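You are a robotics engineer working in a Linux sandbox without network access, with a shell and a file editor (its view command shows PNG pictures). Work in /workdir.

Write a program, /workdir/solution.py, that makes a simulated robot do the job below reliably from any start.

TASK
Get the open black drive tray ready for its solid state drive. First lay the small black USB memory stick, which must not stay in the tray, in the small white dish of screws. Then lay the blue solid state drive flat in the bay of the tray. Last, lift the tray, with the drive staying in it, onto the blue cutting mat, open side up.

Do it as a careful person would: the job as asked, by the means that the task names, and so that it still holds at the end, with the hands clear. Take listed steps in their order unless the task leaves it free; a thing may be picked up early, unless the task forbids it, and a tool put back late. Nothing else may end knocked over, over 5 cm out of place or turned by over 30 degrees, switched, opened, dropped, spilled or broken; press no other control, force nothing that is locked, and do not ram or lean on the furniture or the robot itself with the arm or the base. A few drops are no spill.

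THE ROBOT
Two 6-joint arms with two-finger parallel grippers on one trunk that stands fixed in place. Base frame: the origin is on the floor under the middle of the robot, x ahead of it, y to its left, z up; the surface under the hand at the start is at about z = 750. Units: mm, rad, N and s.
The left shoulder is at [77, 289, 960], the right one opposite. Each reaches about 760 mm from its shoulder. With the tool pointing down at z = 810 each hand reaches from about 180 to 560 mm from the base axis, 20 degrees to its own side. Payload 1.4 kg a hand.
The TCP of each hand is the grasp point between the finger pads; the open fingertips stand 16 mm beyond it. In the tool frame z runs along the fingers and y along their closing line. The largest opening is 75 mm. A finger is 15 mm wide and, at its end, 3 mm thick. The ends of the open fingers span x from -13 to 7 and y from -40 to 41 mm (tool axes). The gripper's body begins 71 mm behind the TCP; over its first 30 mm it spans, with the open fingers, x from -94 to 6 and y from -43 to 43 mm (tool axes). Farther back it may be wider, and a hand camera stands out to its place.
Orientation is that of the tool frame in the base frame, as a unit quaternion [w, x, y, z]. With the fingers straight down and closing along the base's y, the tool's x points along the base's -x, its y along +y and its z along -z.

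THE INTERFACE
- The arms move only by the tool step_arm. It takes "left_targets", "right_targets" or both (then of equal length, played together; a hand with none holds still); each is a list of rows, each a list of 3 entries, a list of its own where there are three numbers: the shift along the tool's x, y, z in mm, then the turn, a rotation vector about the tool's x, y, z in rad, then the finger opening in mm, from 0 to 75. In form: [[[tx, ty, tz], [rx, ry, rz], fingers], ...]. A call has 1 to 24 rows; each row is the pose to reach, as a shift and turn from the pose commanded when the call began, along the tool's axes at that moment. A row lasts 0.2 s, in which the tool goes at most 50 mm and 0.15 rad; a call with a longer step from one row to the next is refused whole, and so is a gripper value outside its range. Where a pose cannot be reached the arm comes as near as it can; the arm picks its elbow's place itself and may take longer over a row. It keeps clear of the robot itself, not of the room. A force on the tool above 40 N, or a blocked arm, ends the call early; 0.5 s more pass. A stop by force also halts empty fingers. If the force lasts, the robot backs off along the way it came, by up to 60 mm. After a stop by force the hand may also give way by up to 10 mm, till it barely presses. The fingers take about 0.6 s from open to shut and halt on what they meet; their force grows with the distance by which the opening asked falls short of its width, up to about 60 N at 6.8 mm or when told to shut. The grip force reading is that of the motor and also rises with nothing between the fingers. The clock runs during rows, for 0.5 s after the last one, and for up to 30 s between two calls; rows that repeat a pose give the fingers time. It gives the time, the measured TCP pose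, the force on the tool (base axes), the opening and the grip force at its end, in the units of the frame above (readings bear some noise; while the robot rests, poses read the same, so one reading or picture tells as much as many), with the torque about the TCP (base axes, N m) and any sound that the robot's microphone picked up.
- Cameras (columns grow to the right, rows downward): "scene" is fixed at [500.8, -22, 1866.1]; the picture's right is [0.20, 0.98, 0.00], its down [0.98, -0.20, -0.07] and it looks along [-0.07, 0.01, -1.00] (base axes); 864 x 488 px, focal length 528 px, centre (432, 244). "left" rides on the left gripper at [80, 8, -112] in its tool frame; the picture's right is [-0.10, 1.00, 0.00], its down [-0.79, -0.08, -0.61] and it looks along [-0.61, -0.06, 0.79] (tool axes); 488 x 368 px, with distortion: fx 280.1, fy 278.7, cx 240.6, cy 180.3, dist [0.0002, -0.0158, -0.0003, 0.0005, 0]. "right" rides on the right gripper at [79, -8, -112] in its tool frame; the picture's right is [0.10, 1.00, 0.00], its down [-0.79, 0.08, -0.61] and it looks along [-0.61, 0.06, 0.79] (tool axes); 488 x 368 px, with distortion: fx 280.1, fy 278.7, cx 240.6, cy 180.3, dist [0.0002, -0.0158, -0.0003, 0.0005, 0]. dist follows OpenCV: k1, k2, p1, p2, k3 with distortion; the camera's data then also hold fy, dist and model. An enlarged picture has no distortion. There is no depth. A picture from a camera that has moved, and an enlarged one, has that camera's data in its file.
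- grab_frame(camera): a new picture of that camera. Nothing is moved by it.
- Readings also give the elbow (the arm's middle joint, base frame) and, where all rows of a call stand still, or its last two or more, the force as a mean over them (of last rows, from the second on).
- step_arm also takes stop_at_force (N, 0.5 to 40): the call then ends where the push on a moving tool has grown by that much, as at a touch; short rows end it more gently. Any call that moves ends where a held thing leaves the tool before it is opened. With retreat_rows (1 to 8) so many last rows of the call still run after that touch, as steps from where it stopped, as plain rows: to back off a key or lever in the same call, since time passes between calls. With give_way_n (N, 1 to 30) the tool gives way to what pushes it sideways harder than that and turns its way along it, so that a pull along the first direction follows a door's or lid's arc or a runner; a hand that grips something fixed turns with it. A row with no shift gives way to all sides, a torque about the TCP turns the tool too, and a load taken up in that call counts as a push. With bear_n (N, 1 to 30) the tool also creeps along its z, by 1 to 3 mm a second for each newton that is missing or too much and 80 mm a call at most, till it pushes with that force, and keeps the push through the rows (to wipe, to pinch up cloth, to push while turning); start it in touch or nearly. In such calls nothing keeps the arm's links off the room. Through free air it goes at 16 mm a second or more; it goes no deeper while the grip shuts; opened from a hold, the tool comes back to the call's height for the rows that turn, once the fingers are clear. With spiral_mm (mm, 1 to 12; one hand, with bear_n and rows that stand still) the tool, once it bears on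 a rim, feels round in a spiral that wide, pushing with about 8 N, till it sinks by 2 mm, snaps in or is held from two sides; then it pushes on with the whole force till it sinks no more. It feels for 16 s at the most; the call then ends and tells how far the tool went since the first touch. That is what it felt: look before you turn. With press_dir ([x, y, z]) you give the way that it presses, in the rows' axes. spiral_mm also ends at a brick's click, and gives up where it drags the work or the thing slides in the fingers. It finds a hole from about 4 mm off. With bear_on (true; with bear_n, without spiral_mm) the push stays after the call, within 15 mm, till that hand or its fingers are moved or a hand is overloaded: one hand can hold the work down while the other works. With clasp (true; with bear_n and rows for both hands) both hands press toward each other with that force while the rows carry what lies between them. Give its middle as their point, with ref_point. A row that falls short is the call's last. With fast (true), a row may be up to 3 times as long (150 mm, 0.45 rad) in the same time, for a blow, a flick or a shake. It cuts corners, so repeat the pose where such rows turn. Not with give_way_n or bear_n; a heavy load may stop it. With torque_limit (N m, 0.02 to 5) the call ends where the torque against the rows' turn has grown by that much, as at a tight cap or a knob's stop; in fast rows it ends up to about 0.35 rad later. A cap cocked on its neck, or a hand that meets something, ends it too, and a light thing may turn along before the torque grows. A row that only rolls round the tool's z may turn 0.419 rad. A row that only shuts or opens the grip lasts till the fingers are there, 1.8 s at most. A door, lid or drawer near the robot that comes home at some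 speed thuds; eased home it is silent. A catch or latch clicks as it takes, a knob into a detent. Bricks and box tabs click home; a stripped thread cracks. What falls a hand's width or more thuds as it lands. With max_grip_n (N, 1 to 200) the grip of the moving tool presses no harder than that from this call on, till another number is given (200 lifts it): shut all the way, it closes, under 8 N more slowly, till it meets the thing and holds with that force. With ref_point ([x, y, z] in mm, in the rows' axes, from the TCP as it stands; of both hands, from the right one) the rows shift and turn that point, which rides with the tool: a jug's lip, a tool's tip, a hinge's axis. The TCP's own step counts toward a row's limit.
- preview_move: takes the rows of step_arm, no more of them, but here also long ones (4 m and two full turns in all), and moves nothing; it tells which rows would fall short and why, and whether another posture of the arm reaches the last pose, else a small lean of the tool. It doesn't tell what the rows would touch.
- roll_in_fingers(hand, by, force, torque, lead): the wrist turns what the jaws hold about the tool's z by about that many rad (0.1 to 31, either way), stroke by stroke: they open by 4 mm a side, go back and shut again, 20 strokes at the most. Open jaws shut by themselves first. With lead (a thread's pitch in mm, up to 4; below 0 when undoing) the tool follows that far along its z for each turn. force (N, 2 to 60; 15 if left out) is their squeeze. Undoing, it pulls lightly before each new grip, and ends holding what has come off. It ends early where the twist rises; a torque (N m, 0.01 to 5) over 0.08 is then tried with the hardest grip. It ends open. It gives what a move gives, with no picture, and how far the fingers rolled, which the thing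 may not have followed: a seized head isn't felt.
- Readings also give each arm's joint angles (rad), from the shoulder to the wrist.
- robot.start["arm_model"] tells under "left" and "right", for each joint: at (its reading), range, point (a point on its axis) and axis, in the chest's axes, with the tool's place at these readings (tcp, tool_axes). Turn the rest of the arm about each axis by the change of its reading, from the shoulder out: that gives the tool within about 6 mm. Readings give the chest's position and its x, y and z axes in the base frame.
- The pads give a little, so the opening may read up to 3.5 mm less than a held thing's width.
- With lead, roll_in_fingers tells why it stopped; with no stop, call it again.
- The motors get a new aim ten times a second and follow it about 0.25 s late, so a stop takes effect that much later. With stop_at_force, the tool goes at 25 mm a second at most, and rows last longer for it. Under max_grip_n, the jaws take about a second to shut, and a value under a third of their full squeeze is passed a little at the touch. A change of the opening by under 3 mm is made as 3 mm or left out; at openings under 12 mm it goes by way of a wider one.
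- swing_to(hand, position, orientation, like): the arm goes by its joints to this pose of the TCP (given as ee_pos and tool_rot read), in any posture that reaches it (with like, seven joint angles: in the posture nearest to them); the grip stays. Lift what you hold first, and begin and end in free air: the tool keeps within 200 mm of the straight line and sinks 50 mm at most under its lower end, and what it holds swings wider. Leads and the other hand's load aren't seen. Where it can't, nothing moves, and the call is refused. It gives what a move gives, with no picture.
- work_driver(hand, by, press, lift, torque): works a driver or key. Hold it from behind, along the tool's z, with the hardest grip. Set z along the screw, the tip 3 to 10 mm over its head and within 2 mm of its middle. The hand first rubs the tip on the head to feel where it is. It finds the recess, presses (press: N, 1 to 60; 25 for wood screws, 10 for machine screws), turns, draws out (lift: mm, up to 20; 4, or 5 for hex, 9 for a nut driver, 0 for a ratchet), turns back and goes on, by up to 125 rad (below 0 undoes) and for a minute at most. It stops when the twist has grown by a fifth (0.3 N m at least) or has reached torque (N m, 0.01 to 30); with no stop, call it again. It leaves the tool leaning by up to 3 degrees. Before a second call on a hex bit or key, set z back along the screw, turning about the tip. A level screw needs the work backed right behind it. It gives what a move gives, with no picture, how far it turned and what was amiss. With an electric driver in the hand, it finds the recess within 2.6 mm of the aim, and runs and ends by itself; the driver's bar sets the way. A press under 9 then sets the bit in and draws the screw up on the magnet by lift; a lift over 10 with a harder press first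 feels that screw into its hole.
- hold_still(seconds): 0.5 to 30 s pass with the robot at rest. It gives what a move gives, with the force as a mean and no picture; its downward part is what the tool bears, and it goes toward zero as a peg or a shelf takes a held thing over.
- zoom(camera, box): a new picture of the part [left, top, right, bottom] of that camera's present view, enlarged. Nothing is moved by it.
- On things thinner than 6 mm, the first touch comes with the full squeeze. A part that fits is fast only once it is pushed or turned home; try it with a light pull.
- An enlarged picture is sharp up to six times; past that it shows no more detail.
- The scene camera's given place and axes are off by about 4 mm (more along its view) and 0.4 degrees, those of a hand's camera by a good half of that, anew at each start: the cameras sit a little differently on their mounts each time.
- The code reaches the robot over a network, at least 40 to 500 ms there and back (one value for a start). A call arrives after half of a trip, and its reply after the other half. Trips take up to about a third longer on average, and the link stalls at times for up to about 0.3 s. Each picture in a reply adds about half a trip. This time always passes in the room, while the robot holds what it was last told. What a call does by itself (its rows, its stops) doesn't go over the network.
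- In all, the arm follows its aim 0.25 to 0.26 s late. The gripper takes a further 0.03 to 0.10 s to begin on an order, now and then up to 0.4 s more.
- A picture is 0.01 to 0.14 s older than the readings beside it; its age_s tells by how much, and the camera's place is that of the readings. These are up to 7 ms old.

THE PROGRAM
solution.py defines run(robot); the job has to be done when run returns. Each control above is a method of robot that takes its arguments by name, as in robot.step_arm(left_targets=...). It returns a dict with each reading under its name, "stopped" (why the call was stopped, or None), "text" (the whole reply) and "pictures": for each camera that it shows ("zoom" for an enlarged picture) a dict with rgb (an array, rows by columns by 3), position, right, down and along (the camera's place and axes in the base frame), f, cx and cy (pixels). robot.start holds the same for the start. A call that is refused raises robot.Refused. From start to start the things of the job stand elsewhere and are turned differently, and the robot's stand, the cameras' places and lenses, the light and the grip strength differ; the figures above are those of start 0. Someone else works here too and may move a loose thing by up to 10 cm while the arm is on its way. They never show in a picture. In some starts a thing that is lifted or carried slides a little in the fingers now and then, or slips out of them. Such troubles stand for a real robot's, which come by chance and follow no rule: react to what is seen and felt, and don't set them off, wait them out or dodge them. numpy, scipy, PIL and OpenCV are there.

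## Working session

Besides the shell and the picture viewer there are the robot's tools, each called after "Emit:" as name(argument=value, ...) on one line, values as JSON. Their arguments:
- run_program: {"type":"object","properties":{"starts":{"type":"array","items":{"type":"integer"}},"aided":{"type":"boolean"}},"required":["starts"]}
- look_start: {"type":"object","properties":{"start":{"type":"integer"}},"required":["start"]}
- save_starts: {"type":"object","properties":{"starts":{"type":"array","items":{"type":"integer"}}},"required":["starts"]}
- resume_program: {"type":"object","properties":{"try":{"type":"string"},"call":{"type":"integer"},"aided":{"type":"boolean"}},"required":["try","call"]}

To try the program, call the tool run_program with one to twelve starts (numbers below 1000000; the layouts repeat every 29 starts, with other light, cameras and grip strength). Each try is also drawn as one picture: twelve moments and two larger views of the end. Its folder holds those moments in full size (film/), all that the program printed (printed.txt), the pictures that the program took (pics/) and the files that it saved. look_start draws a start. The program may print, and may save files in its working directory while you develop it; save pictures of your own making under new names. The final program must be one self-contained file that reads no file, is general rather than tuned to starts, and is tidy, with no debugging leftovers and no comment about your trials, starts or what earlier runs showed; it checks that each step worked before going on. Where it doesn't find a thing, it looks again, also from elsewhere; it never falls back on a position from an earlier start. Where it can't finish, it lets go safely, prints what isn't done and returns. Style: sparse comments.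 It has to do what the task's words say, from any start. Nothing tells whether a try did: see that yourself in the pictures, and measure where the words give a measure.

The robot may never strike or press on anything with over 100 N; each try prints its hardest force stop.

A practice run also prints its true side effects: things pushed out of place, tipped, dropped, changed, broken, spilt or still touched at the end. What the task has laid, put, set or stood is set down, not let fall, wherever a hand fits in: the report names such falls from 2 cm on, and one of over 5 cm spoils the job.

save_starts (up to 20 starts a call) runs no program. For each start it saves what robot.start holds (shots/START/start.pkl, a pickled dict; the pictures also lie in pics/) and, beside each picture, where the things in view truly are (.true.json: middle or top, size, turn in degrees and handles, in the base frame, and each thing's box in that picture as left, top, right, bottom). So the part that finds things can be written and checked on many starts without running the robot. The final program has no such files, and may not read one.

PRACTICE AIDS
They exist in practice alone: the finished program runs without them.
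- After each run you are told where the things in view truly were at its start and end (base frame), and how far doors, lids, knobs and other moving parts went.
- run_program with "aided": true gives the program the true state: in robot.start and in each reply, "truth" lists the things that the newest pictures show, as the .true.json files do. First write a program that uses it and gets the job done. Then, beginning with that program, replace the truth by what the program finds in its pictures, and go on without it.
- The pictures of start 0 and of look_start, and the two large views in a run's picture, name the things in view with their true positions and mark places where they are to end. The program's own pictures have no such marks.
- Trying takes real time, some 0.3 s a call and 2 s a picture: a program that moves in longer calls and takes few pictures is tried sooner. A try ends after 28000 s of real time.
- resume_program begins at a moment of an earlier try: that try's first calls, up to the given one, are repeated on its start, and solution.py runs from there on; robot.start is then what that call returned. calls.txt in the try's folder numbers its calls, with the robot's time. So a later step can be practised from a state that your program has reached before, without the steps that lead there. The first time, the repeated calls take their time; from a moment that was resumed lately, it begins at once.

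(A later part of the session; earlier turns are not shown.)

```bash
cd /workdir/dev; cat transfer.py
```

```text
from eyes import *

PITCHES = (0, 8, -8, 15, -15, 22, -22, 30)
NEARLY_SHUT = 6.0


def grasp(point, R):
    """The tool's pose with the fingertips' lowest point at this point."""
    return pose(R, np.array(point) - [*(12 * R[:2, 2]), (FINGER * (1, 0, 1) @ R[2]).min()])


def grasps(points, pitches=PITCHES):
    """Grasps with their costs, in a thing's frame, at points given as (cost, (x, y, z))."""
    return [(cost + 0.5 * abs(pitch), grasp(point, down(yaw, pitch)))
            for (cost, point), yaw, pitch in product(points, (0, PI), np.radians(pitches))]


def backed(T, way):
    return T @ pose(None, (0, 0, -way))


def fouls(T, opening, rims, ground):
    """Whether the open hand at T would meet the ground or one of the points rims."""
    x, y, z = apply(inv(T), rims).T
    up = 16 - z
    tips = FINGER + (0, opening / 2, 0)
    return (((up > 0) & (x < 9) & (x > -7 - 0.75 * up) & (np.abs(y) < opening / 2 + 5 + up / 4)).any()
            or apply(T, np.vstack([tips, tips * (1, -1, 1)]))[:, 2].min() < ground + 0.4
            or apply(T, Arm.BODY)[:, 2].min() < ground + RIM + 2)


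class Transfer:
    """One hand takes the thing at X and lays it down in the receiver at F.

    G is the chosen grasp (the tool in the thing's frame), H the thing in the tool's frame, place the thing in F.
    Each kind names: its grasps and places with their costs; the vessels that it may lie in or against; the openings
    for taking and for letting go; the grip's force; the gaps that mean a hold; the heights at which the hand looks
    on its way down; the play across the thing; how high it is carried; how far the aim may lead when it is set down.
    """

    def __init__(self, eyes, X, F):
        self.eyes, self.F = eyes, F
        self.arm = self.G = self.H = self.place = self.origin = self.skew = None
        self.note(X)

    def run(self):
        self.approach()
        self.take()
        self.carry()
        self.lay()

    def note(self, X):
        """Notes where the thing lies, and its pose (bed) in a vessel that it lies in or against."""
        self.X, self.vessel, self.bed = X, None, None
        for vessel in self.vessels:
            bed = inv(self.eyes.seen[vessel.name]) @ X
            if (np.abs(bed[:2, 3]) < vessel.half).all() or touches(bed, self.thing, vessel.rim, 15):
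                self.vessel, self.bed = vessel, bed

    def sight(self):
        if self.vessel:
            self.note(self.eyes.sight_at(self.arm, self.thing, self.X, self.vessel, self.bed))
        else:
            self.note(self.eyes.sight(self.arm, self.thing, self.X))

    def goal(self, place):
        return self.F @ place

    def above(self, height):
        return self.X @ raised(self.G, height)

    def free(self, X, G, opening):
        """Whether the hand has room at the thing, if that lay at X."""
        return not fouls(X @ G, opening, self.eyes.rims(self.thing), apply(X, self.thing.corners)[:, 2].min())

    def fits(self, place, G):
        return not fouls(place @ G, self.release, self.receiver.rim, place[2, 3])

    def ease(self, arm, A, B):
        """How easily an arm takes the thing with the tool at A and lays it down with the tool at B."""
        ease = 1.0
        for T in (B, A, raised(B, 25), raised(A, 25)):
            ease = min(ease, arm.ease(T, self.opening))
            if ease < 0:
                return ease
        way = arm.between(raised(A, self.height), raised(B, self.height), np.linspace(0, 1, 6))
        return min(ease, *(arm.ease(T, self.opening) for T in way))

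    def plan(self, X):
        """The best (arm, grasp, place) for the thing at X, or None."""
        goals = [(cost, place, self.goal(place)) for cost, place in self.places]
        options = []
        for (cost, G), arm in product([g for g in self.grasps if self.free(X, g[1], self.opening)], self.eyes.arms):
            A = X @ G
            if arm.ease(A, self.opening) > 0.3:
                cost += np.arccos(min(-A[2, 2], 1)) + 0.1 * abs(wrap(yaw_of(A) - arm.bearing(A)))
                cost += np.linalg.norm(A[:2, 3] - arm.chain.base) / 1000
                options += [(cost + more + 0.15 * abs(wrap(yaw_of(Y) - yaw_of(X))), arm, G, place, Y)
                            for more, place, Y in goals]
        least, plan = np.inf, None
        for cost, arm, G, place, Y in sorted(options, key=lambda option: option[0]):
            if cost > least:
                break
            ease = self.ease(arm, X @ G, Y @ G) if self.fits(place, G) else 0
            if ease > 0.3 and cost + 2 * (1 - ease) < least:
                least, plan = cost + 2 * (1 - ease), (arm, G, place)
        if plan: log('plan', self.thing.name, plan[0].side, round(least, 2), 'pitch', round(np.degrees(np.arcsin(-plan[1][2, 0]))), 'on', apply(plan[1], (0, 0, 16)).round(1), 'at', (X @ plan[1])[:3, 3].round(), round(np.degrees(yaw_of(X @ plan[1]))), 'to', self.goal(plan[2])[:3, 3].round(), round(np.degrees(yaw_of(self.goal(plan[2])))), 'ease', round(self.ease(plan[0], X @ plan[1], self.goal(plan[2]) @ plan[1]), 2))  # DEV
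        return plan

    def use(self, arm):
        self.arm = arm
        self.eyes.park(but=arm if arm.calibrated else None)
        if not arm.calibrated:
            arm.calibrate(self.eyes.mat()[0])
        arm.opening = self.opening

    def survey(self):
        """Looks at the receiver while no load hides it."""
        self.arm.move(self.arm.leaned(raised(self.goal(self.place) @ self.G, 90)))
        self.F = self.eyes.sight(self.arm, self.receiver, self.F, self.thing.around(self.X, 0))
        self.skew = self.arm.skew

    def in_place(self):
        """Looks at the thing; tells whether it lies about as expected."""
        was = self.X
        self.sight()
        return np.linalg.norm((self.X - was)[:2, 3]) < 30 and self.X[:3, 2] @ was[:3, 2] > 0.98

    def look_down(self):
        self.arm.move(self.arm.leaned(raised(self.above(0), 100)))
        return self.in_place()

    def approach(self):
        for _ in range(8):
            plan = self.plan(self.X)
            if not plan:
                self.nudge()
                continue
            arm, self.G, self.place = plan
            self.use(arm)
            self.survey()
            if (self.look_down() and self.free(self.X, self.G, self.opening)
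                    and self.ease(arm, self.above(0), self.goal(self.place) @ self.G) > 0.2):
                return
        raise Trouble(f'there is no way to grasp the {self.thing.name}')

    def ways_out(self):
        """Short shifts after which the thing can be grasped; a leaning thing goes downhill."""
        X, normal = self.X, self.X[:3, 2]
        if normal[2] < 0.98:
            downhill = np.cross(normal, np.cross(normal, (0, 0, 1)))
            return [22 * downhill / np.linalg.norm(downhill)]
        rims = self.eyes.rims(self.thing)
        for way in (25, 45, 70):
            shifts = [way * rz(yaw_of(X) + turn * PI / 4)[:, 0] for turn in range(8)]
            shifts = [shift for shift in shifts
                      if not any(touches(pose(None, shift * t) @ X, self.thing, rims, 2) for t in (0.35, 0.7, 1))
                      and self.plan(pose(None, shift * 0.8) @ X)]
            if shifts:
                return shifts
        return []

    def contact(self, arms):
        """The best (arm, fingertips' pose, stroke) to slide the thing out: from behind it, or else from on top."""
        X, options = self.X, []
        for shift in self.ways_out():
            way = shift @ X[:3, :3] / np.linalg.norm(shift)
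            stroke = shift + 13 * X[:3, :3] @ way
            points = [(0.8, (0, 0, self.thing.corners[-1, 2]))]
            if X[2, 2] > 0.98:
                points.append((0, (0, 0, 4) - way * (15 + min(self.thing.half / (np.abs(way[:2]) + 1e-6)))))
            for (cost, point), lean, turn in product(points, (0, -0.3, 0.2, 0.4, 0.55, 0.7), range(8)):
                G = grasp(point, rotv(lean * np.cross((0, 0, 1), way)) @ down(turn * PI / 4))
                if self.free(X, G, NEARLY_SHUT) and self.free(pose(None, stroke) @ X, G, NEARLY_SHUT):
                    A, B = X @ G, pose(None, stroke) @ X @ G
                    for arm in arms:
                        ease = min(arm.ease(T, NEARLY_SHUT) for T in (A, B, backed(A, 50), raised(B, 40)))
                        if ease > 0.3:
                            options.append((ease - cost - abs(lean) / 2 - np.abs(way[:2]).sum(), arm, G, stroke))
        if not options:
            raise Trouble(f'there is no room for the fingers at the {self.thing.name}')
        _, arm, G, stroke = best(options); log('contact', arm.side, round(_, 2), apply(G, (0, 0, 16)).round(), (X @ G)[:3, 2].round(2), round(np.degrees(yaw_of(X @ G))), stroke.round())  # DEV
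        return best(options)[1:]

    def nudge(self):
        """Slides the thing with the fingertips to where the hand has room round it."""
        arm, G, _ = self.contact(self.eyes.arms)
        self.use(arm)
        self.G, arm.opening = grasp((0, 0, 0), down(yaw_of(G))), NEARLY_SHUT
        if not self.look_down() or self.plan(self.X):
            return
        _, G, stroke = self.contact([arm])
        start = raised(self.X @ G, 4)
        arm.move(backed(start, 50), 25)
        arm.settle(backed(start, 12), 1.5)
        arm.lower(start, 1)
        arm.touch_down(4, 2.5, 15)
        on_top = (np.abs(apply(G, (0, 0, 16))[:2]) < self.thing.half).all()
        start = raised(arm.aim, -5 if on_top else 1.5)
        arm.send([start] + [pose(None, stroke * t) @ start for t in np.linspace(0, 1, 20)])
        log('drawn', arm.read[:3, 3].round(1), (arm.read - arm.aim)[:3, 3].round(1))  # DEV
        arm.move(raised(arm.tool, 40), 12, learn=0)
        self.note(pose(None, stroke * (0.6, 0.6, 0)) @ self.X)
        self.look_down()

    def hover(self):
        last = self.stops[-1]
        for tries, height in enumerate(self.stops + (last,) * 5):
            self.arm.settle(self.above(height), self.play if height == last else 4)
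            if not self.in_place():
                raise Trouble(f'the {self.thing.name} has been moved')
            log('miss', height, (self.arm.miss(self.above(height)) @ self.X[:3, :3]).round(1), 'z', round(self.X[2, 3], 1))  # DEV
            if height == last and self.arm.near(self.above(last), self.play + 0.12 * tries):
                return
        raise Trouble(f'the hand did not come to rest over the {self.thing.name}')

    def take(self):
        arm = self.arm
        for _ in range(3):
            self.hover()
            if arm.lower(self.above(0), 3.5):
                break
            arm.move(self.above(self.stops[0]), 12)
        else:
            raise Trouble(f'the fingers did not get round the {self.thing.name}')
        self.H, self.origin = inv(arm.tool) @ self.X, arm.tool
        self.H[1, 3] = inv(self.G)[1, 3]
        arm.grip(0, self.force)
        self.check_grip()

    def holds(self):
        return self.H is not None and self.gaps[0] < self.arm.gap < self.gaps[1]

    def check_grip(self):
        log('gap', self.arm.gap)  # DEV
        if not self.holds():
            raise Trouble(f'the {self.thing.name} is not in the fingers')

    def watch_load(self):
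        """Measures how the load sits in the fingers now."""
        self.check_grip()
        view = self.arm.look(apply(self.arm.tool @ self.H, self.thing.corners * 1.25))
        tool = self.arm.tool
        score, T = fit(view, self.thing, tool @ self.H, IN_HAND)
        if score < self.thing.enough:
            slips = [pose(rotv((0, turn, 0)), (x, 0, 0)) for turn, x in product((0, 0.25, -0.25), (0, 9, -9))]
            score, T = best(fit(view, self.thing, tool @ slip @ self.H, IN_HAND) for slip in slips)
        E = inv(tool @ self.H) @ T; log('in hand', round(score, 2), E[:3, 3].round(1), np.degrees(logm(E[:3, :3])).round(1), view=view, shape=self.thing, T=T)  # DEV
        if score > self.thing.enough:
            self.H = inv(tool) @ T

    def over(self, T):
        """The tool's pose that holds the load level over T at the carrying height."""
        return flat(T, self.goal(np.eye(4))[2, 3] + self.height) @ inv(self.H)

    def carry(self):
        arm = self.arm
        arm.move(raised(arm.tool, (self.over(self.X) @ self.H - self.X)[2, 3]), 12, learn=0.6)
        self.watch_load()
        if not arm.near(self.over(self.X), 3) or self.X[2, 2] < 0.995:
            arm.move(self.over(self.X), 12, learn=0.5)
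        arm.skew = self.skew
        arm.move(self.over(self.goal(self.place)), 22, learn=0.4)
        self.watch_load()

    def aim(self, height):
        """Checks on the receiver past the load; returns the tool's pose with the load that high over its place."""
        arm, load = self.arm, apply(self.arm.tool @ self.H, self.thing.corners * 1.06)
        view = arm.look(apply(self.F, self.receiver.corners * 1.25), load)
        score, F = fit(view, self.receiver, self.F, SEEN_BEFORE, least=0.1)
        log('again', self.receiver.name, round(score, 2), 'shift', (F - self.F)[:3, 3].round(1), view=view, shape=self.receiver, T=F)  # DEV
        self.F = F if score > self.receiver.enough else self.eyes.sight(arm, self.receiver, self.F, load)
        return raised(self.goal(self.place), height) @ inv(self.H)

    def lay(self):
        arm = self.arm
        arm.settle(self.aim(self.height - self.place[2, 3]), 2)
        if not arm.lower(self.aim(16), 6):
            raise Trouble(f'the {self.thing.name} does not go down into the {self.receiver.name}')
        self.watch_load()
        T = self.aim(0)
        arm.settle(raised(T, 10), 1.5)
        arm.lower(raised(T, 4), 1)
        self.put_down(-arm.miss(T)[2], 12)

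    def put_down(self, gap, depth):
        self.arm.touch_down(gap, self.press, depth)
        self.check_grip()
        self.let_go()

    def let_go(self):
        self.eyes.seen[self.thing.name] = flat(self.arm.tool @ self.H)
        self.H = None
        self.arm.grip(max(self.release, min(self.arm.gap + 6, 75)))
        self.arm.move(raised(self.arm.tool, self.height - 5), 12)

    def undo(self):
        """Puts a load back where it was taken; if that has failed once, down where the hand is."""
        if self.holds():
            arm, origin, self.origin = self.arm, self.origin, None
            if origin is not None and np.linalg.norm(arm.miss(origin)) > 8:
                back = raised(origin, (self.over(self.X) @ self.H - self.X)[2, 3])
                arm.move(raised(arm.tool, arm.miss(back)[2]), 12)
                arm.move(back, 22)
                arm.lower(raised(origin, 8), 1)
            self.put_down(0, 60)
        elif self.H is not None:
            self.let_go()


class StickTransfer(Transfer):
    thing, receiver, vessels = STICK, DISH, (DISH, TRAY)
    grasps = grasps([(abs(x + 5) / 15 + cost, (x, 0, z))
                     for x, (cost, z) in product((-5, -18, 7), ((0, 2.5), (0.6, 4.5)))])
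    places = [(3 * skew ** 2, pose(rz(yaw + skew), (0, 0, 8))) for yaw in (0, PI) for skew in np.arange(-3, 4) * 0.2]
    opening, release, force, gaps = 36.0, 28.0, 20, (6, 21)
    stops, play, height, press = (40, 12), 2.5, 43, 1.5


class DriveTransfer(Transfer):
    thing, receiver, vessels = DRIVE, TRAY, (TRAY,)
    grasps = grasps([(abs(x) / 30 + cost, (x, 0, z))
                     for x, (cost, z) in product((0, 20, -20, 32, -32), ((0, 1), (0.4, 2.5), (1, 4)))])
    places = [(0, BAY @ pose(rz(yaw))) for yaw in (0, PI)]
    opening, release, force, gaps = 75.0, 75.0, 35, (65, 72.5)
    stops, play, height, press = (25, 9), 0.7, 45, 2.5


class TrayTransfer(Transfer):
    thing, vessels = FULL_TRAY, ()
    grasps = grasps([(0, (0, -52, 15)), (0, (0, 52, 15))], PITCHES + (37,))
    opening, release, force, gaps = 22.0, 18.0, 200, (0.6, 5)
    stops, play, height, press = (28,), 2.0, 30, 5

    def __init__(self, eyes, X):
        F, half = eyes.mat()
        super().__init__(eyes, X, F)
        self.first, self.places = X, []
        for yaw, margin in product(np.arange(24) * PI / 12, (45, 30, 20, 10, 0, -25)):
            room = half - margin - np.abs(rz(yaw)[:2, :2]) @ TRAY.half
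            for spot in product((-1, -0.5, 0, 0.5, 1), repeat=2):
                place = pose(rz(yaw), (*(room * spot), 0))
                Y = F @ place
                if max(np.abs(spot)) == 1 and Y[0, 3] < F[0, 3]:
                    self.places.append(((45 - margin) / 25 + np.linalg.norm((Y - X)[:2, 3]) / 600, place))

    def goal(self, place):
        """The goal as seen from above, moved by as much as the hand sees the tray elsewhere."""
        turn = np.clip(wrap(yaw_of(self.X) - yaw_of(self.first)), -0.12, 0.12)
        return pose(None, np.clip((self.X - self.first)[:3, 3], -20, 20)) @ self.F @ place @ pose(rz(turn))

    def fits(self, place, G):
        return True

    def nudge(self):
        raise Trouble('the tray is out of reach')

    def survey(self):
        pass

    def sight(self):
        super().sight()
        self.skew = self.arm.skew

    def lay(self):
        self.arm.lower(raised(self.goal(self.place), 10) @ inv(self.H), 1)
        self.put_down(4, 30)
```

```bash
cd /workdir/dev; cat arm.py eyes.py
```

```text
from track import *


LEANS = (0, -0.1, 0.1, -0.2, 0.2, -0.35, 0.35, -0.5, -0.7)


class Trouble(Exception):
    pass


class Arm:
    """One arm. Poses are where the hand is believed to be: the readings, corrected by the skew that pictures show."""

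    FRICTION = np.array([4, 12, 6, 4.5, 5.5, 4.5]) / 1000
    BREAKAWAY = np.array([3.5, 2, 2, 9, 6, 2.7]) / 1000
    JAW = np.array([(7, 3, 16), (-4, 3, 16), (7, 6, -4), (-20, 4, -4), (7, 13, -25), (-32, 12, -25), (7, 19, -40),
                    (-48, 22, -42), (8, 24, -55), (-66, 31, -64), (8, 24, -85), (-66, 24, -85)])
    BODY = block((-100, 0), (-45, 45), (-74, -100))

    def __init__(self, robot, side):
        start = robot.start
        self.robot, self.side = robot, side
        self.chain = Chain(start['arm_model'][side], np.array(start['chest position']))
        self.note(start)
        self.aim, self.opening = self.read, 75.0
        self.sag, self.skew = np.zeros(6), np.zeros(3)
        self.lens = View(start['pictures'][side])
        self.nominal = self.mount = inv(self.read) @ self.lens.T
        self.calibrated, self.caution = False, 0.0
        sign = 1 if side == 'left' else -1
        self.home = pose(down(sign), (230, sign * 500, 980))

    def note(self, reply):
        self.read = quat_pose(reply[self.side + '_ee_pos'], reply[self.side + '_tool_rot'])
        self.gap = reply[self.side + '_finger_gap']

    def bearing(self, T):
        x, y = T[:2, 3] - self.chain.base
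        return np.arctan2(y, x)

    def skewed(self, T, sign=1):
        return pose(rotv(sign * rz(self.bearing(T)) @ self.skew) @ T[:3, :3], T[:3, 3])

    @property
    def tool(self):
        return self.skewed(self.read)

    def level(self, X):
        """Learns the hand's skew from the pose of a thing that lies flat; returns that pose, corrected."""
        seen = inv(self.tool) @ X
        turn = rz(-self.bearing(self.read))
        self.skew = logm(rotv(turn @ np.cross(X[:3, 2], (0, 0, 1))) @ rotv(self.skew))
        return self.tool @ seen

    def ease(self, T, opening=75):
        """1 where a pose is well within reach and clear of the robot's stand, below 0 where it is not."""
        T = self.skewed(T, -1)
        jaw = self.JAW + (0, opening / 2, 0)
        x, y, z = apply(T, np.vstack([jaw, jaw * (1, -1, 1), self.BODY, self.nominal[:3, 3] + (2, 0, -4)])).T
        ahead, above = x - 165, np.maximum(z - 859, 795 - z)
        plate = np.where((ahead > 0) & (above > 0), np.hypot(ahead, above), np.maximum(ahead, above))
        clear = np.minimum(plate, np.hypot(x - self.chain.base[0], y - self.chain.base[1]) - 72)
        clear[-1] -= 22
        return min(min(self.chain.ik(T)[1] / 0.25, (clear.min() - 8) / 14) - self.caution, 1.0)

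    def leaned(self, T):
        """The pose, leaned no more than it takes to bring it well within reach."""
        across = rz(self.bearing(T))[:, 1]
        poses = [pose(rotv(lean * across) @ T[:3, :3], T[:3, 3]) for lean in LEANS]
        return max(poses, key=lambda P: min(self.ease(P, self.opening), 0.8))

    def between(self, A, B, ts):
        """Poses on an arc round the shoulder that keeps the tool's lean."""
        ends = []
        for T in (A, B):
            bearing = self.bearing(T)
            ends.append([bearing, np.hypot(*(T[:2, 3] - self.chain.base)), T[2, 3], wrap(yaw_of(T) - bearing)])
        a, b = np.array(ends)
        lean = rz(-yaw_of(A)) @ A[:3, :3]
        turn = logm(lean.T @ rz(-yaw_of(B)) @ B[:3, :3])
        poses = []
        for t in ts:
            bearing, r, z, yaw = a + (b - a) * t
            poses.append(pose(rz(bearing + yaw) @ lean @ rotv(turn * t),
                              [*(self.chain.base + r * rz(bearing)[:2, 0]), z]))
        return poses

    def send(self, aims, **options):
        steps = [inv(self.aim) @ T for T in aims]
        rows = [[D[:3, 3].tolist(), logm(D[:3, :3]).tolist(), self.opening] for D in steps]
        try:
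            reply = self.robot.step_arm(**{self.side + '_targets': rows}, **options)
        except self.robot.Refused as refusal:
            raise Trouble(f'a move was refused: {refusal}')
        self.note(reply)
        self.aim = aims[-1]
        short = any('out of reach' in key for key in reply)
        if reply['stopped'] or short:
            self.aim = self.read
            self.caution += 0.15 * short
            raise Trouble(f'the {self.side} arm stopped short: {reply["stopped"] or "out of reach"}')

    def move(self, T, pace=40.0, learn=0.2):
        """Goes to a pose at up to pace mm a row, aiming ahead by what friction and sag hold the joints back."""
        chain, A, B = self.chain, self.read, self.skewed(T, -1)
        path = self.between(A, B, np.linspace(0, 1, 9))
        steps = [inv(a) @ b for a, b in zip(path, path[1:])]
        rows = 12 * max(max(np.linalg.norm(D[:3, 3]), 350 * np.linalg.norm(logm(D[:3, :3]))) for D in steps) / pace
        legs = int(rows / 23) + 1
        u = np.linspace(0, 1, int(rows / legs) + 2)[1:]
        for leg in range(legs):
            q, lag, aims = chain.ik(self.read)[0], np.zeros(6), []
            for W in self.between(self.read, B, u * u * (3 - 2 * u) / (legs - leg)):
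                last, q = q, chain.ik(W)[0]
                lag += (np.sign(q - last) * self.FRICTION - lag) * (1 - np.exp(-np.abs(q - last) / self.BREAKAWAY))
                aims.append(chain.fk(q + lag + self.sag) @ inv(chain.fk(q)) @ W)
            q0, a0 = chain.ik(self.read)[0], chain.ik(self.aim)[0]  # DEV
            self.send(aims + aims[-1:])
            LOG.append(('move', SPY[0].n, self.side, q0, a0, q, chain.ik(self.aim)[0], chain.ik(self.read)[0], lag.copy(), self.sag.copy(), W[:3, 3] - self.read[:3, 3], len(aims)))  # DEV
            self.sag += learn * np.clip(q - chain.ik(self.read)[0], -0.03, 0.03)

    def miss(self, T):
        return T[:3, 3] - self.read[:3, 3]

    def near(self, T, play):
        """Whether the hand is within play of a pose along the fingers' closing line, and nearly so otherwise."""
        return abs(self.miss(T) @ T[:3, 1]) < play and np.linalg.norm(self.miss(T)) < play + 2

    def settle(self, T, play):
        for _ in range(5):
            self.move(T, 20)
            if self.near(T, play):
                return

    def lower(self, T, slack):
        """Goes gently down to a pose; tells whether the hand came within slack of its height."""
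        self.move(T, 8, learn=0)
        if -slack < self.miss(T)[2] < -1.2:
            self.move(T, 8, learn=0)
        log('lower', (self.miss(T) @ T[:3, :3]).round(1))  # DEV
        return self.miss(T)[2] > -slack

    def touch_down(self, gap, press, depth):
        """Sinks until the hand trails its aim by press mm, and takes that push off again."""
        start = self.read[2, 3] - self.aim[2, 3]
        for step in [gap + press] + [3] * int(depth / 3):
            self.send([raised(self.aim, -dz) for dz in np.linspace(0, step, int(step / 2) + 2)[1:]])
            trail = self.read[2, 3] - self.aim[2, 3] - start
            log('touch', step, round(trail, 1), self.read[:3, 3].round(1))  # DEV
            if trail > press:
                self.send([raised(self.aim, trail)])
                return
        raise Trouble('nothing was felt under the hand')

    def grip(self, opening, force=200):
        self.opening = float(opening)
        self.send([self.aim] * (5 if opening == 0 else 3), max_grip_n=force)

    def picture(self, P=None):
        """A picture from the hand, enlarged round the points P."""
        if P is None:
            view = View(self.robot.grab_frame(camera=self.side)['pictures'][self.side])
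        else:
            self.lens.T = self.tool @ self.mount
            view = View(self.robot.zoom(camera=self.side, box=self.lens.box(P, 140))['pictures']['zoom'])
        drift = inv(self.read) @ view.T @ inv(self.nominal)
        log('drift', self.side, drift[:3, 3].round(2), (1000 * logm(drift[:3, :3])).round(1))  # DEV
        self.nominal = pose(rotv(logm(drift[:3, :3]) / 3), drift[:3, 3] / 3) @ self.nominal
        self.read = view.T @ inv(self.nominal)
        view.T = self.tool @ self.mount
        return view

    def look(self, P=None, cover=None):
        """Such a picture with the hand masked, and a thing in the way that has the corners cover."""
        view = self.picture(P)
        for side in (-1, 1):
            for part in (self.JAW[:6], self.JAW[4:]):
                finger = np.vstack([part + (1, self.gap / 2, 1), part * (1, 0, 1) + (-1, self.gap / 2 - 1, 1)])
                view.hide(apply(self.tool, finger * (1, side, 1)))
        view.hide(apply(self.tool, block((-94, 8), (-62, 62), (-62, -90))))
        if cover is not None:
            view.hide(cover)
        return view

    def calibrate(self, bright):
        """Finds the camera's true place on the hand from the fingers' outline against the bright ground there."""
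        toward = self.bearing(bright)
        for back, turn in ((190, 0), (150, 0.15), (220, -0.15)):
            if self.calibrated:
                return
            T = pose(down(toward + turn, 0.45), (*bright[:2, 3], TABLE + 130) - back * rz(toward)[:, 0])
            while self.ease(T) < 1 and T[0, 3] > 350:
                T[:3, 3] -= 10 * rz(toward)[:, 0]
            self.move(T)
            outline = fingers(self.gap)
            view = self.picture(apply(self.tool, outline.P * (1, 1.2, 1) + (0, 0, 12)))
            view.T = self.nominal
            score, T = fit(view, outline, np.eye(4), (4, 4, 4, 0.002, 0.002, 0.002), (4, 1.6, 1, 0.75))
            log('calibrate', self.side, round(score, 2), T[:3, 3].round(1), view=view, shape=outline, T=T)  # DEV
            if score > outline.enough:
                self.mount, self.calibrated = inv(T) @ self.nominal, True

    def park(self):
        if np.linalg.norm(self.miss(self.home)) > 40:
            if self.read[2, 3] < TABLE + 130:
                self.move(self.leaned(raised(self.tool, TABLE + 140 - self.read[2, 3])), 25)
            self.opening = 75.0
            self.move(self.home)
from arm import *

# Expected errors along and about a thing's own axes.
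FROM_ABOVE = (10, 10, 8, 0.005, 0.005, 0.1)
FROM_HAND = (10, 10, 10, 0.07, 0.07, 0.1)
UPRIGHT = (10, 10, 6, 0.02, 0.02, 0.1)
SEEN_BEFORE = (3, 3, 3, 0.015, 0.015, 0.02)
ON_PLANE = (4, 4, 0.7, 0.01, 0.01, 0.1)
IN_HAND = (5, 1.5, 4, 0.04, 0.12, 0.03)
LEANING = {'drive': (10, 10, 10, 0.2, 0.2, 0.1), 'stick': (10, 10, 8, 0.03, 0.2, 0.1)}


def flat(T, z=TABLE):
    return pose(rz(yaw_of(T)), (*T[:2, 3], z))


def footprint(T, shape, F):
    """A shape's corners (x, y) in frame F."""
    return apply(inv(F) @ T, shape.corners)[:, :2]


def touches(T, shape, rim, margin):
    """Whether a shape, seen from above, comes within this margin of a rim's points."""
    return (np.abs(apply(inv(flat(T)), rim)[:, :2]) < shape.half + margin).all(1).any()


def grounded(bed, vessel):
    """A pose in a vessel's frame, laid flat on its floor or beside it."""
    return flat(bed, FLOOR if (np.abs(bed[:2, 3]) < vessel.half).all() else 0)


def resting(view, shape, vessel, S, bed, reach):
    """The best fit of a thing near the pose bed in the vessel at S: flat, or on the rim, or leaning against it."""
    options = [locate(view, shape, S @ grounded(bed, vessel), reach, ON_PLANE, 0.3, 4)]
    if touches(bed, shape, vessel.rim, 10):
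        top, slack = vessel.corners[-1, 2], LEANING[shape.name]
        axes = [rz(a)[:, 1] for a in np.arange(0, 2 * PI, PI if shape is STICK else PI / 4)]
        planes = [pose(None, (0, 0, z)) for z in (0, top)]
        planes += [pose(rotv(top / run * axis), (0, 0, 0.6 * top)) for run, axis in product((90, 45), axes)]
        fits = [locate(view, shape, S @ flat(bed, 0) @ plane, reach, slack, 0.25, 1) for plane in planes]
        fits.append(fit(view, shape, S @ bed, slack))
        options += [(score - 0.04, T) for score, T in fits if touches(inv(S) @ T, shape, vessel.rim, 2)]
    return best(options)


class Eyes:
    """Finds things in the pictures and remembers where each was last seen."""

    def __init__(self, robot, arms):
        self.robot, self.arms = robot, arms
        self.scene = View(robot.start['pictures']['scene'])
        self.seen, self.vessels = {}, {}

    def park(self, but=None):
        for arm in self.arms:
            if arm is not but:
                arm.park()

    def rims(self, but):
        return np.vstack([apply(self.seen[v.name], v.rim) for v in (DISH, TRAY) if v.name != but.name])

    def overhead(self, centre, half):
        P = block((-1, 1), (-1, 1), (0,)) * (*half, 0) + (*centre, TABLE)
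        return View(self.robot.zoom(camera='scene', box=self.scene.box(P, 80))['pictures']['zoom'])

    def areas(self, shape):
        """Parts of the table to search, as (centre, reach), the likeliest first."""
        table = [((390, y), (200, 180)) for y in (0, 330, -330)] + [((660, 0), (120, 260))]
        if shape.name not in self.seen:
            return table
        last = self.seen[shape.name][:2, 3]
        near = [(last, (35, 35)), (last, (130, 130))]
        if shape is STICK:  # too many other things look like it
            return near
        return near + sorted(table, key=lambda area: np.linalg.norm(area[0] - last))

    def from_above(self, shape):
        """The best match on the table: its score, picture and pose."""
        found = []
        for centre, reach in self.areas(shape):
            view = self.overhead(centre, np.add(reach, shape.radius))
            score, T = locate(view, shape, pose(None, (*centre, TABLE)), reach, FROM_ABOVE)
            log('area', shape.name, np.round(centre), round(score, 2), view=view, shape=shape, T=T)  # DEV
            if max(reach) > 40 and score > 0.75 * shape.enough:
                view = self.overhead(T[:2, 3], (shape.radius + 35,) * 2)
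                score, T = locate(view, shape, T, (12, 12), FROM_ABOVE, count=4)
                log('close', shape.name, round(score, 2), view=view, shape=shape, T=T)  # DEV
            found.append((score, view, T))
            if score > shape.enough + 0.14:
                break
        return best(found)

    def from_hands(self, shape):
        found = None
        for (centre, reach), offset in product(self.areas(shape), ((-60, 40), (0, -40))):
            arm = self.arms[int(centre[1] + offset[1] < 0)]
            T = arm.leaned(pose(down(0), (*np.add(centre, offset), TABLE + 160)))
            if not found and arm.ease(T) > 0.5:
                self.park(but=arm)
                arm.move(T)
                view = arm.look()
                score, T = locate(view, shape, pose(None, (*centre, TABLE)), reach, FROM_HAND)
                log('sweep', shape.name, round(score, 2), view=view, shape=shape, T=T)  # DEV
                found = score > 0.85 * shape.enough and self.spot(arm, shape, T)
        self.park()
        if not found:
            raise Trouble(f'the {shape.name} was not found')
        return found

    def find_vessels(self):
        """Looks for the dish and the tray with the hands parked."""
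        for shape in (DISH, TRAY):
            score, *found = self.from_above(shape)
            self.vessels[shape] = found if score > shape.enough else self.from_hands(shape)
            self.seen[shape.name] = flat(self.vessels[shape][1])

    def beside(self, shape, vessel):
        """The best match (score, pose) of a loose thing in, on or against a vessel."""
        view, S = self.vessels[vessel]
        score, T = locate(view, shape, raised(S, FLOOR), vessel.half + 0.7 * shape.radius, ON_PLANE, count=8)
        log('beside', shape.name, vessel.name, round(score, 2), (inv(S) @ T)[:3, 3].round(1), view=view, shape=shape, T=T)  # DEV
        bed = grounded(inv(S) @ T, vessel)
        if score > 0.25 and touches(bed, shape, vessel.rim, 10):
            view = self.overhead(T[:2, 3], (shape.radius + 25,) * 2)
            score, T = resting(view, shape, vessel, S, bed, (20, 20))
            bed = inv(S) @ T
            log('resting', shape.name, round(score, 2), bed[:3, 3].round(1), 'tilt', np.degrees(T[:2, 2]).round(), view=view, shape=shape, T=T)  # DEV
        return score, flat(S) @ bed

    def find_loose(self, shape, vessels):
        """Looks for the stick or the drive, at these vessels first."""
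        score, X = best(self.beside(shape, vessel) for vessel in vessels)
        if score < shape.enough + 0.14:
            other, _, T = self.from_above(shape)
            score, X = best([(score + 0.03, X), (other, flat(T))])
        self.seen[shape.name] = X if score > shape.enough else flat(self.from_hands(shape)[1])
        return self.seen[shape.name]

    def mat(self):
        """The mat's frame and half sizes."""
        for _ in range(3):
            mat = find_mat(View(self.robot.grab_frame(camera='scene')['pictures']['scene']))
            if mat:
                return mat
        raise Trouble('the mat was not found')

    def spot(self, arm, shape, X, wide=False, cover=None):
        """Looks for a thing round X with a hand's camera; returns the picture and the thing's pose, or None."""
        view = arm.look(None if wide else shape.around(X, 28), cover)
        slack = UPRIGHT if shape is STICK else FROM_HAND
        reach, yaws = ((130, 130), PI) if wide else ((36, 36), 0.2)
        score, T = best([locate(view, shape, X, reach, slack, yaws, 4), fit(view, shape, X, slack)])
        log('sight', shape.name, round(score, 2), 'shift', (T - X)[:3, 3].round(1), 'tilt', np.degrees(T[:2, 2]).round(1), view=view, shape=shape, T=T)  # DEV
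        if score < shape.enough or T[2, 2] < 0.975:
            return None
        if shape is not STICK:
            T = arm.level(T)
            view.T = arm.tool @ arm.mount
        self.seen[shape.name] = T
        return view, T

    def sight(self, arm, shape, X, cover=None):
        found = self.spot(arm, shape, X, False, cover) or self.spot(arm, shape, X, True, cover)
        if not found:
            raise Trouble(f'the {shape.name} is not where it was')
        return found[1]

    def sight_at(self, arm, shape, X, vessel, bed):
        """Like sight, for a thing with the pose bed in a vessel's frame."""
        S = self.sight(arm, vessel, X @ inv(bed), shape.around(X, 0))
        view = arm.look(shape.around(S @ bed, 28))
        score, X = resting(view, shape, vessel, S, bed, (32, 32))
        log('inside', shape.name, round(score, 2), (inv(S) @ X)[:3, 3].round(1), 'tilt', np.degrees(X[:2, 2]).round(), view=view, shape=shape, T=X)  # DEV
        if score < 0.9 * shape.enough:
            raise Trouble(f'the {shape.name} is not where it was')
        self.seen[shape.name] = X
        return X
```

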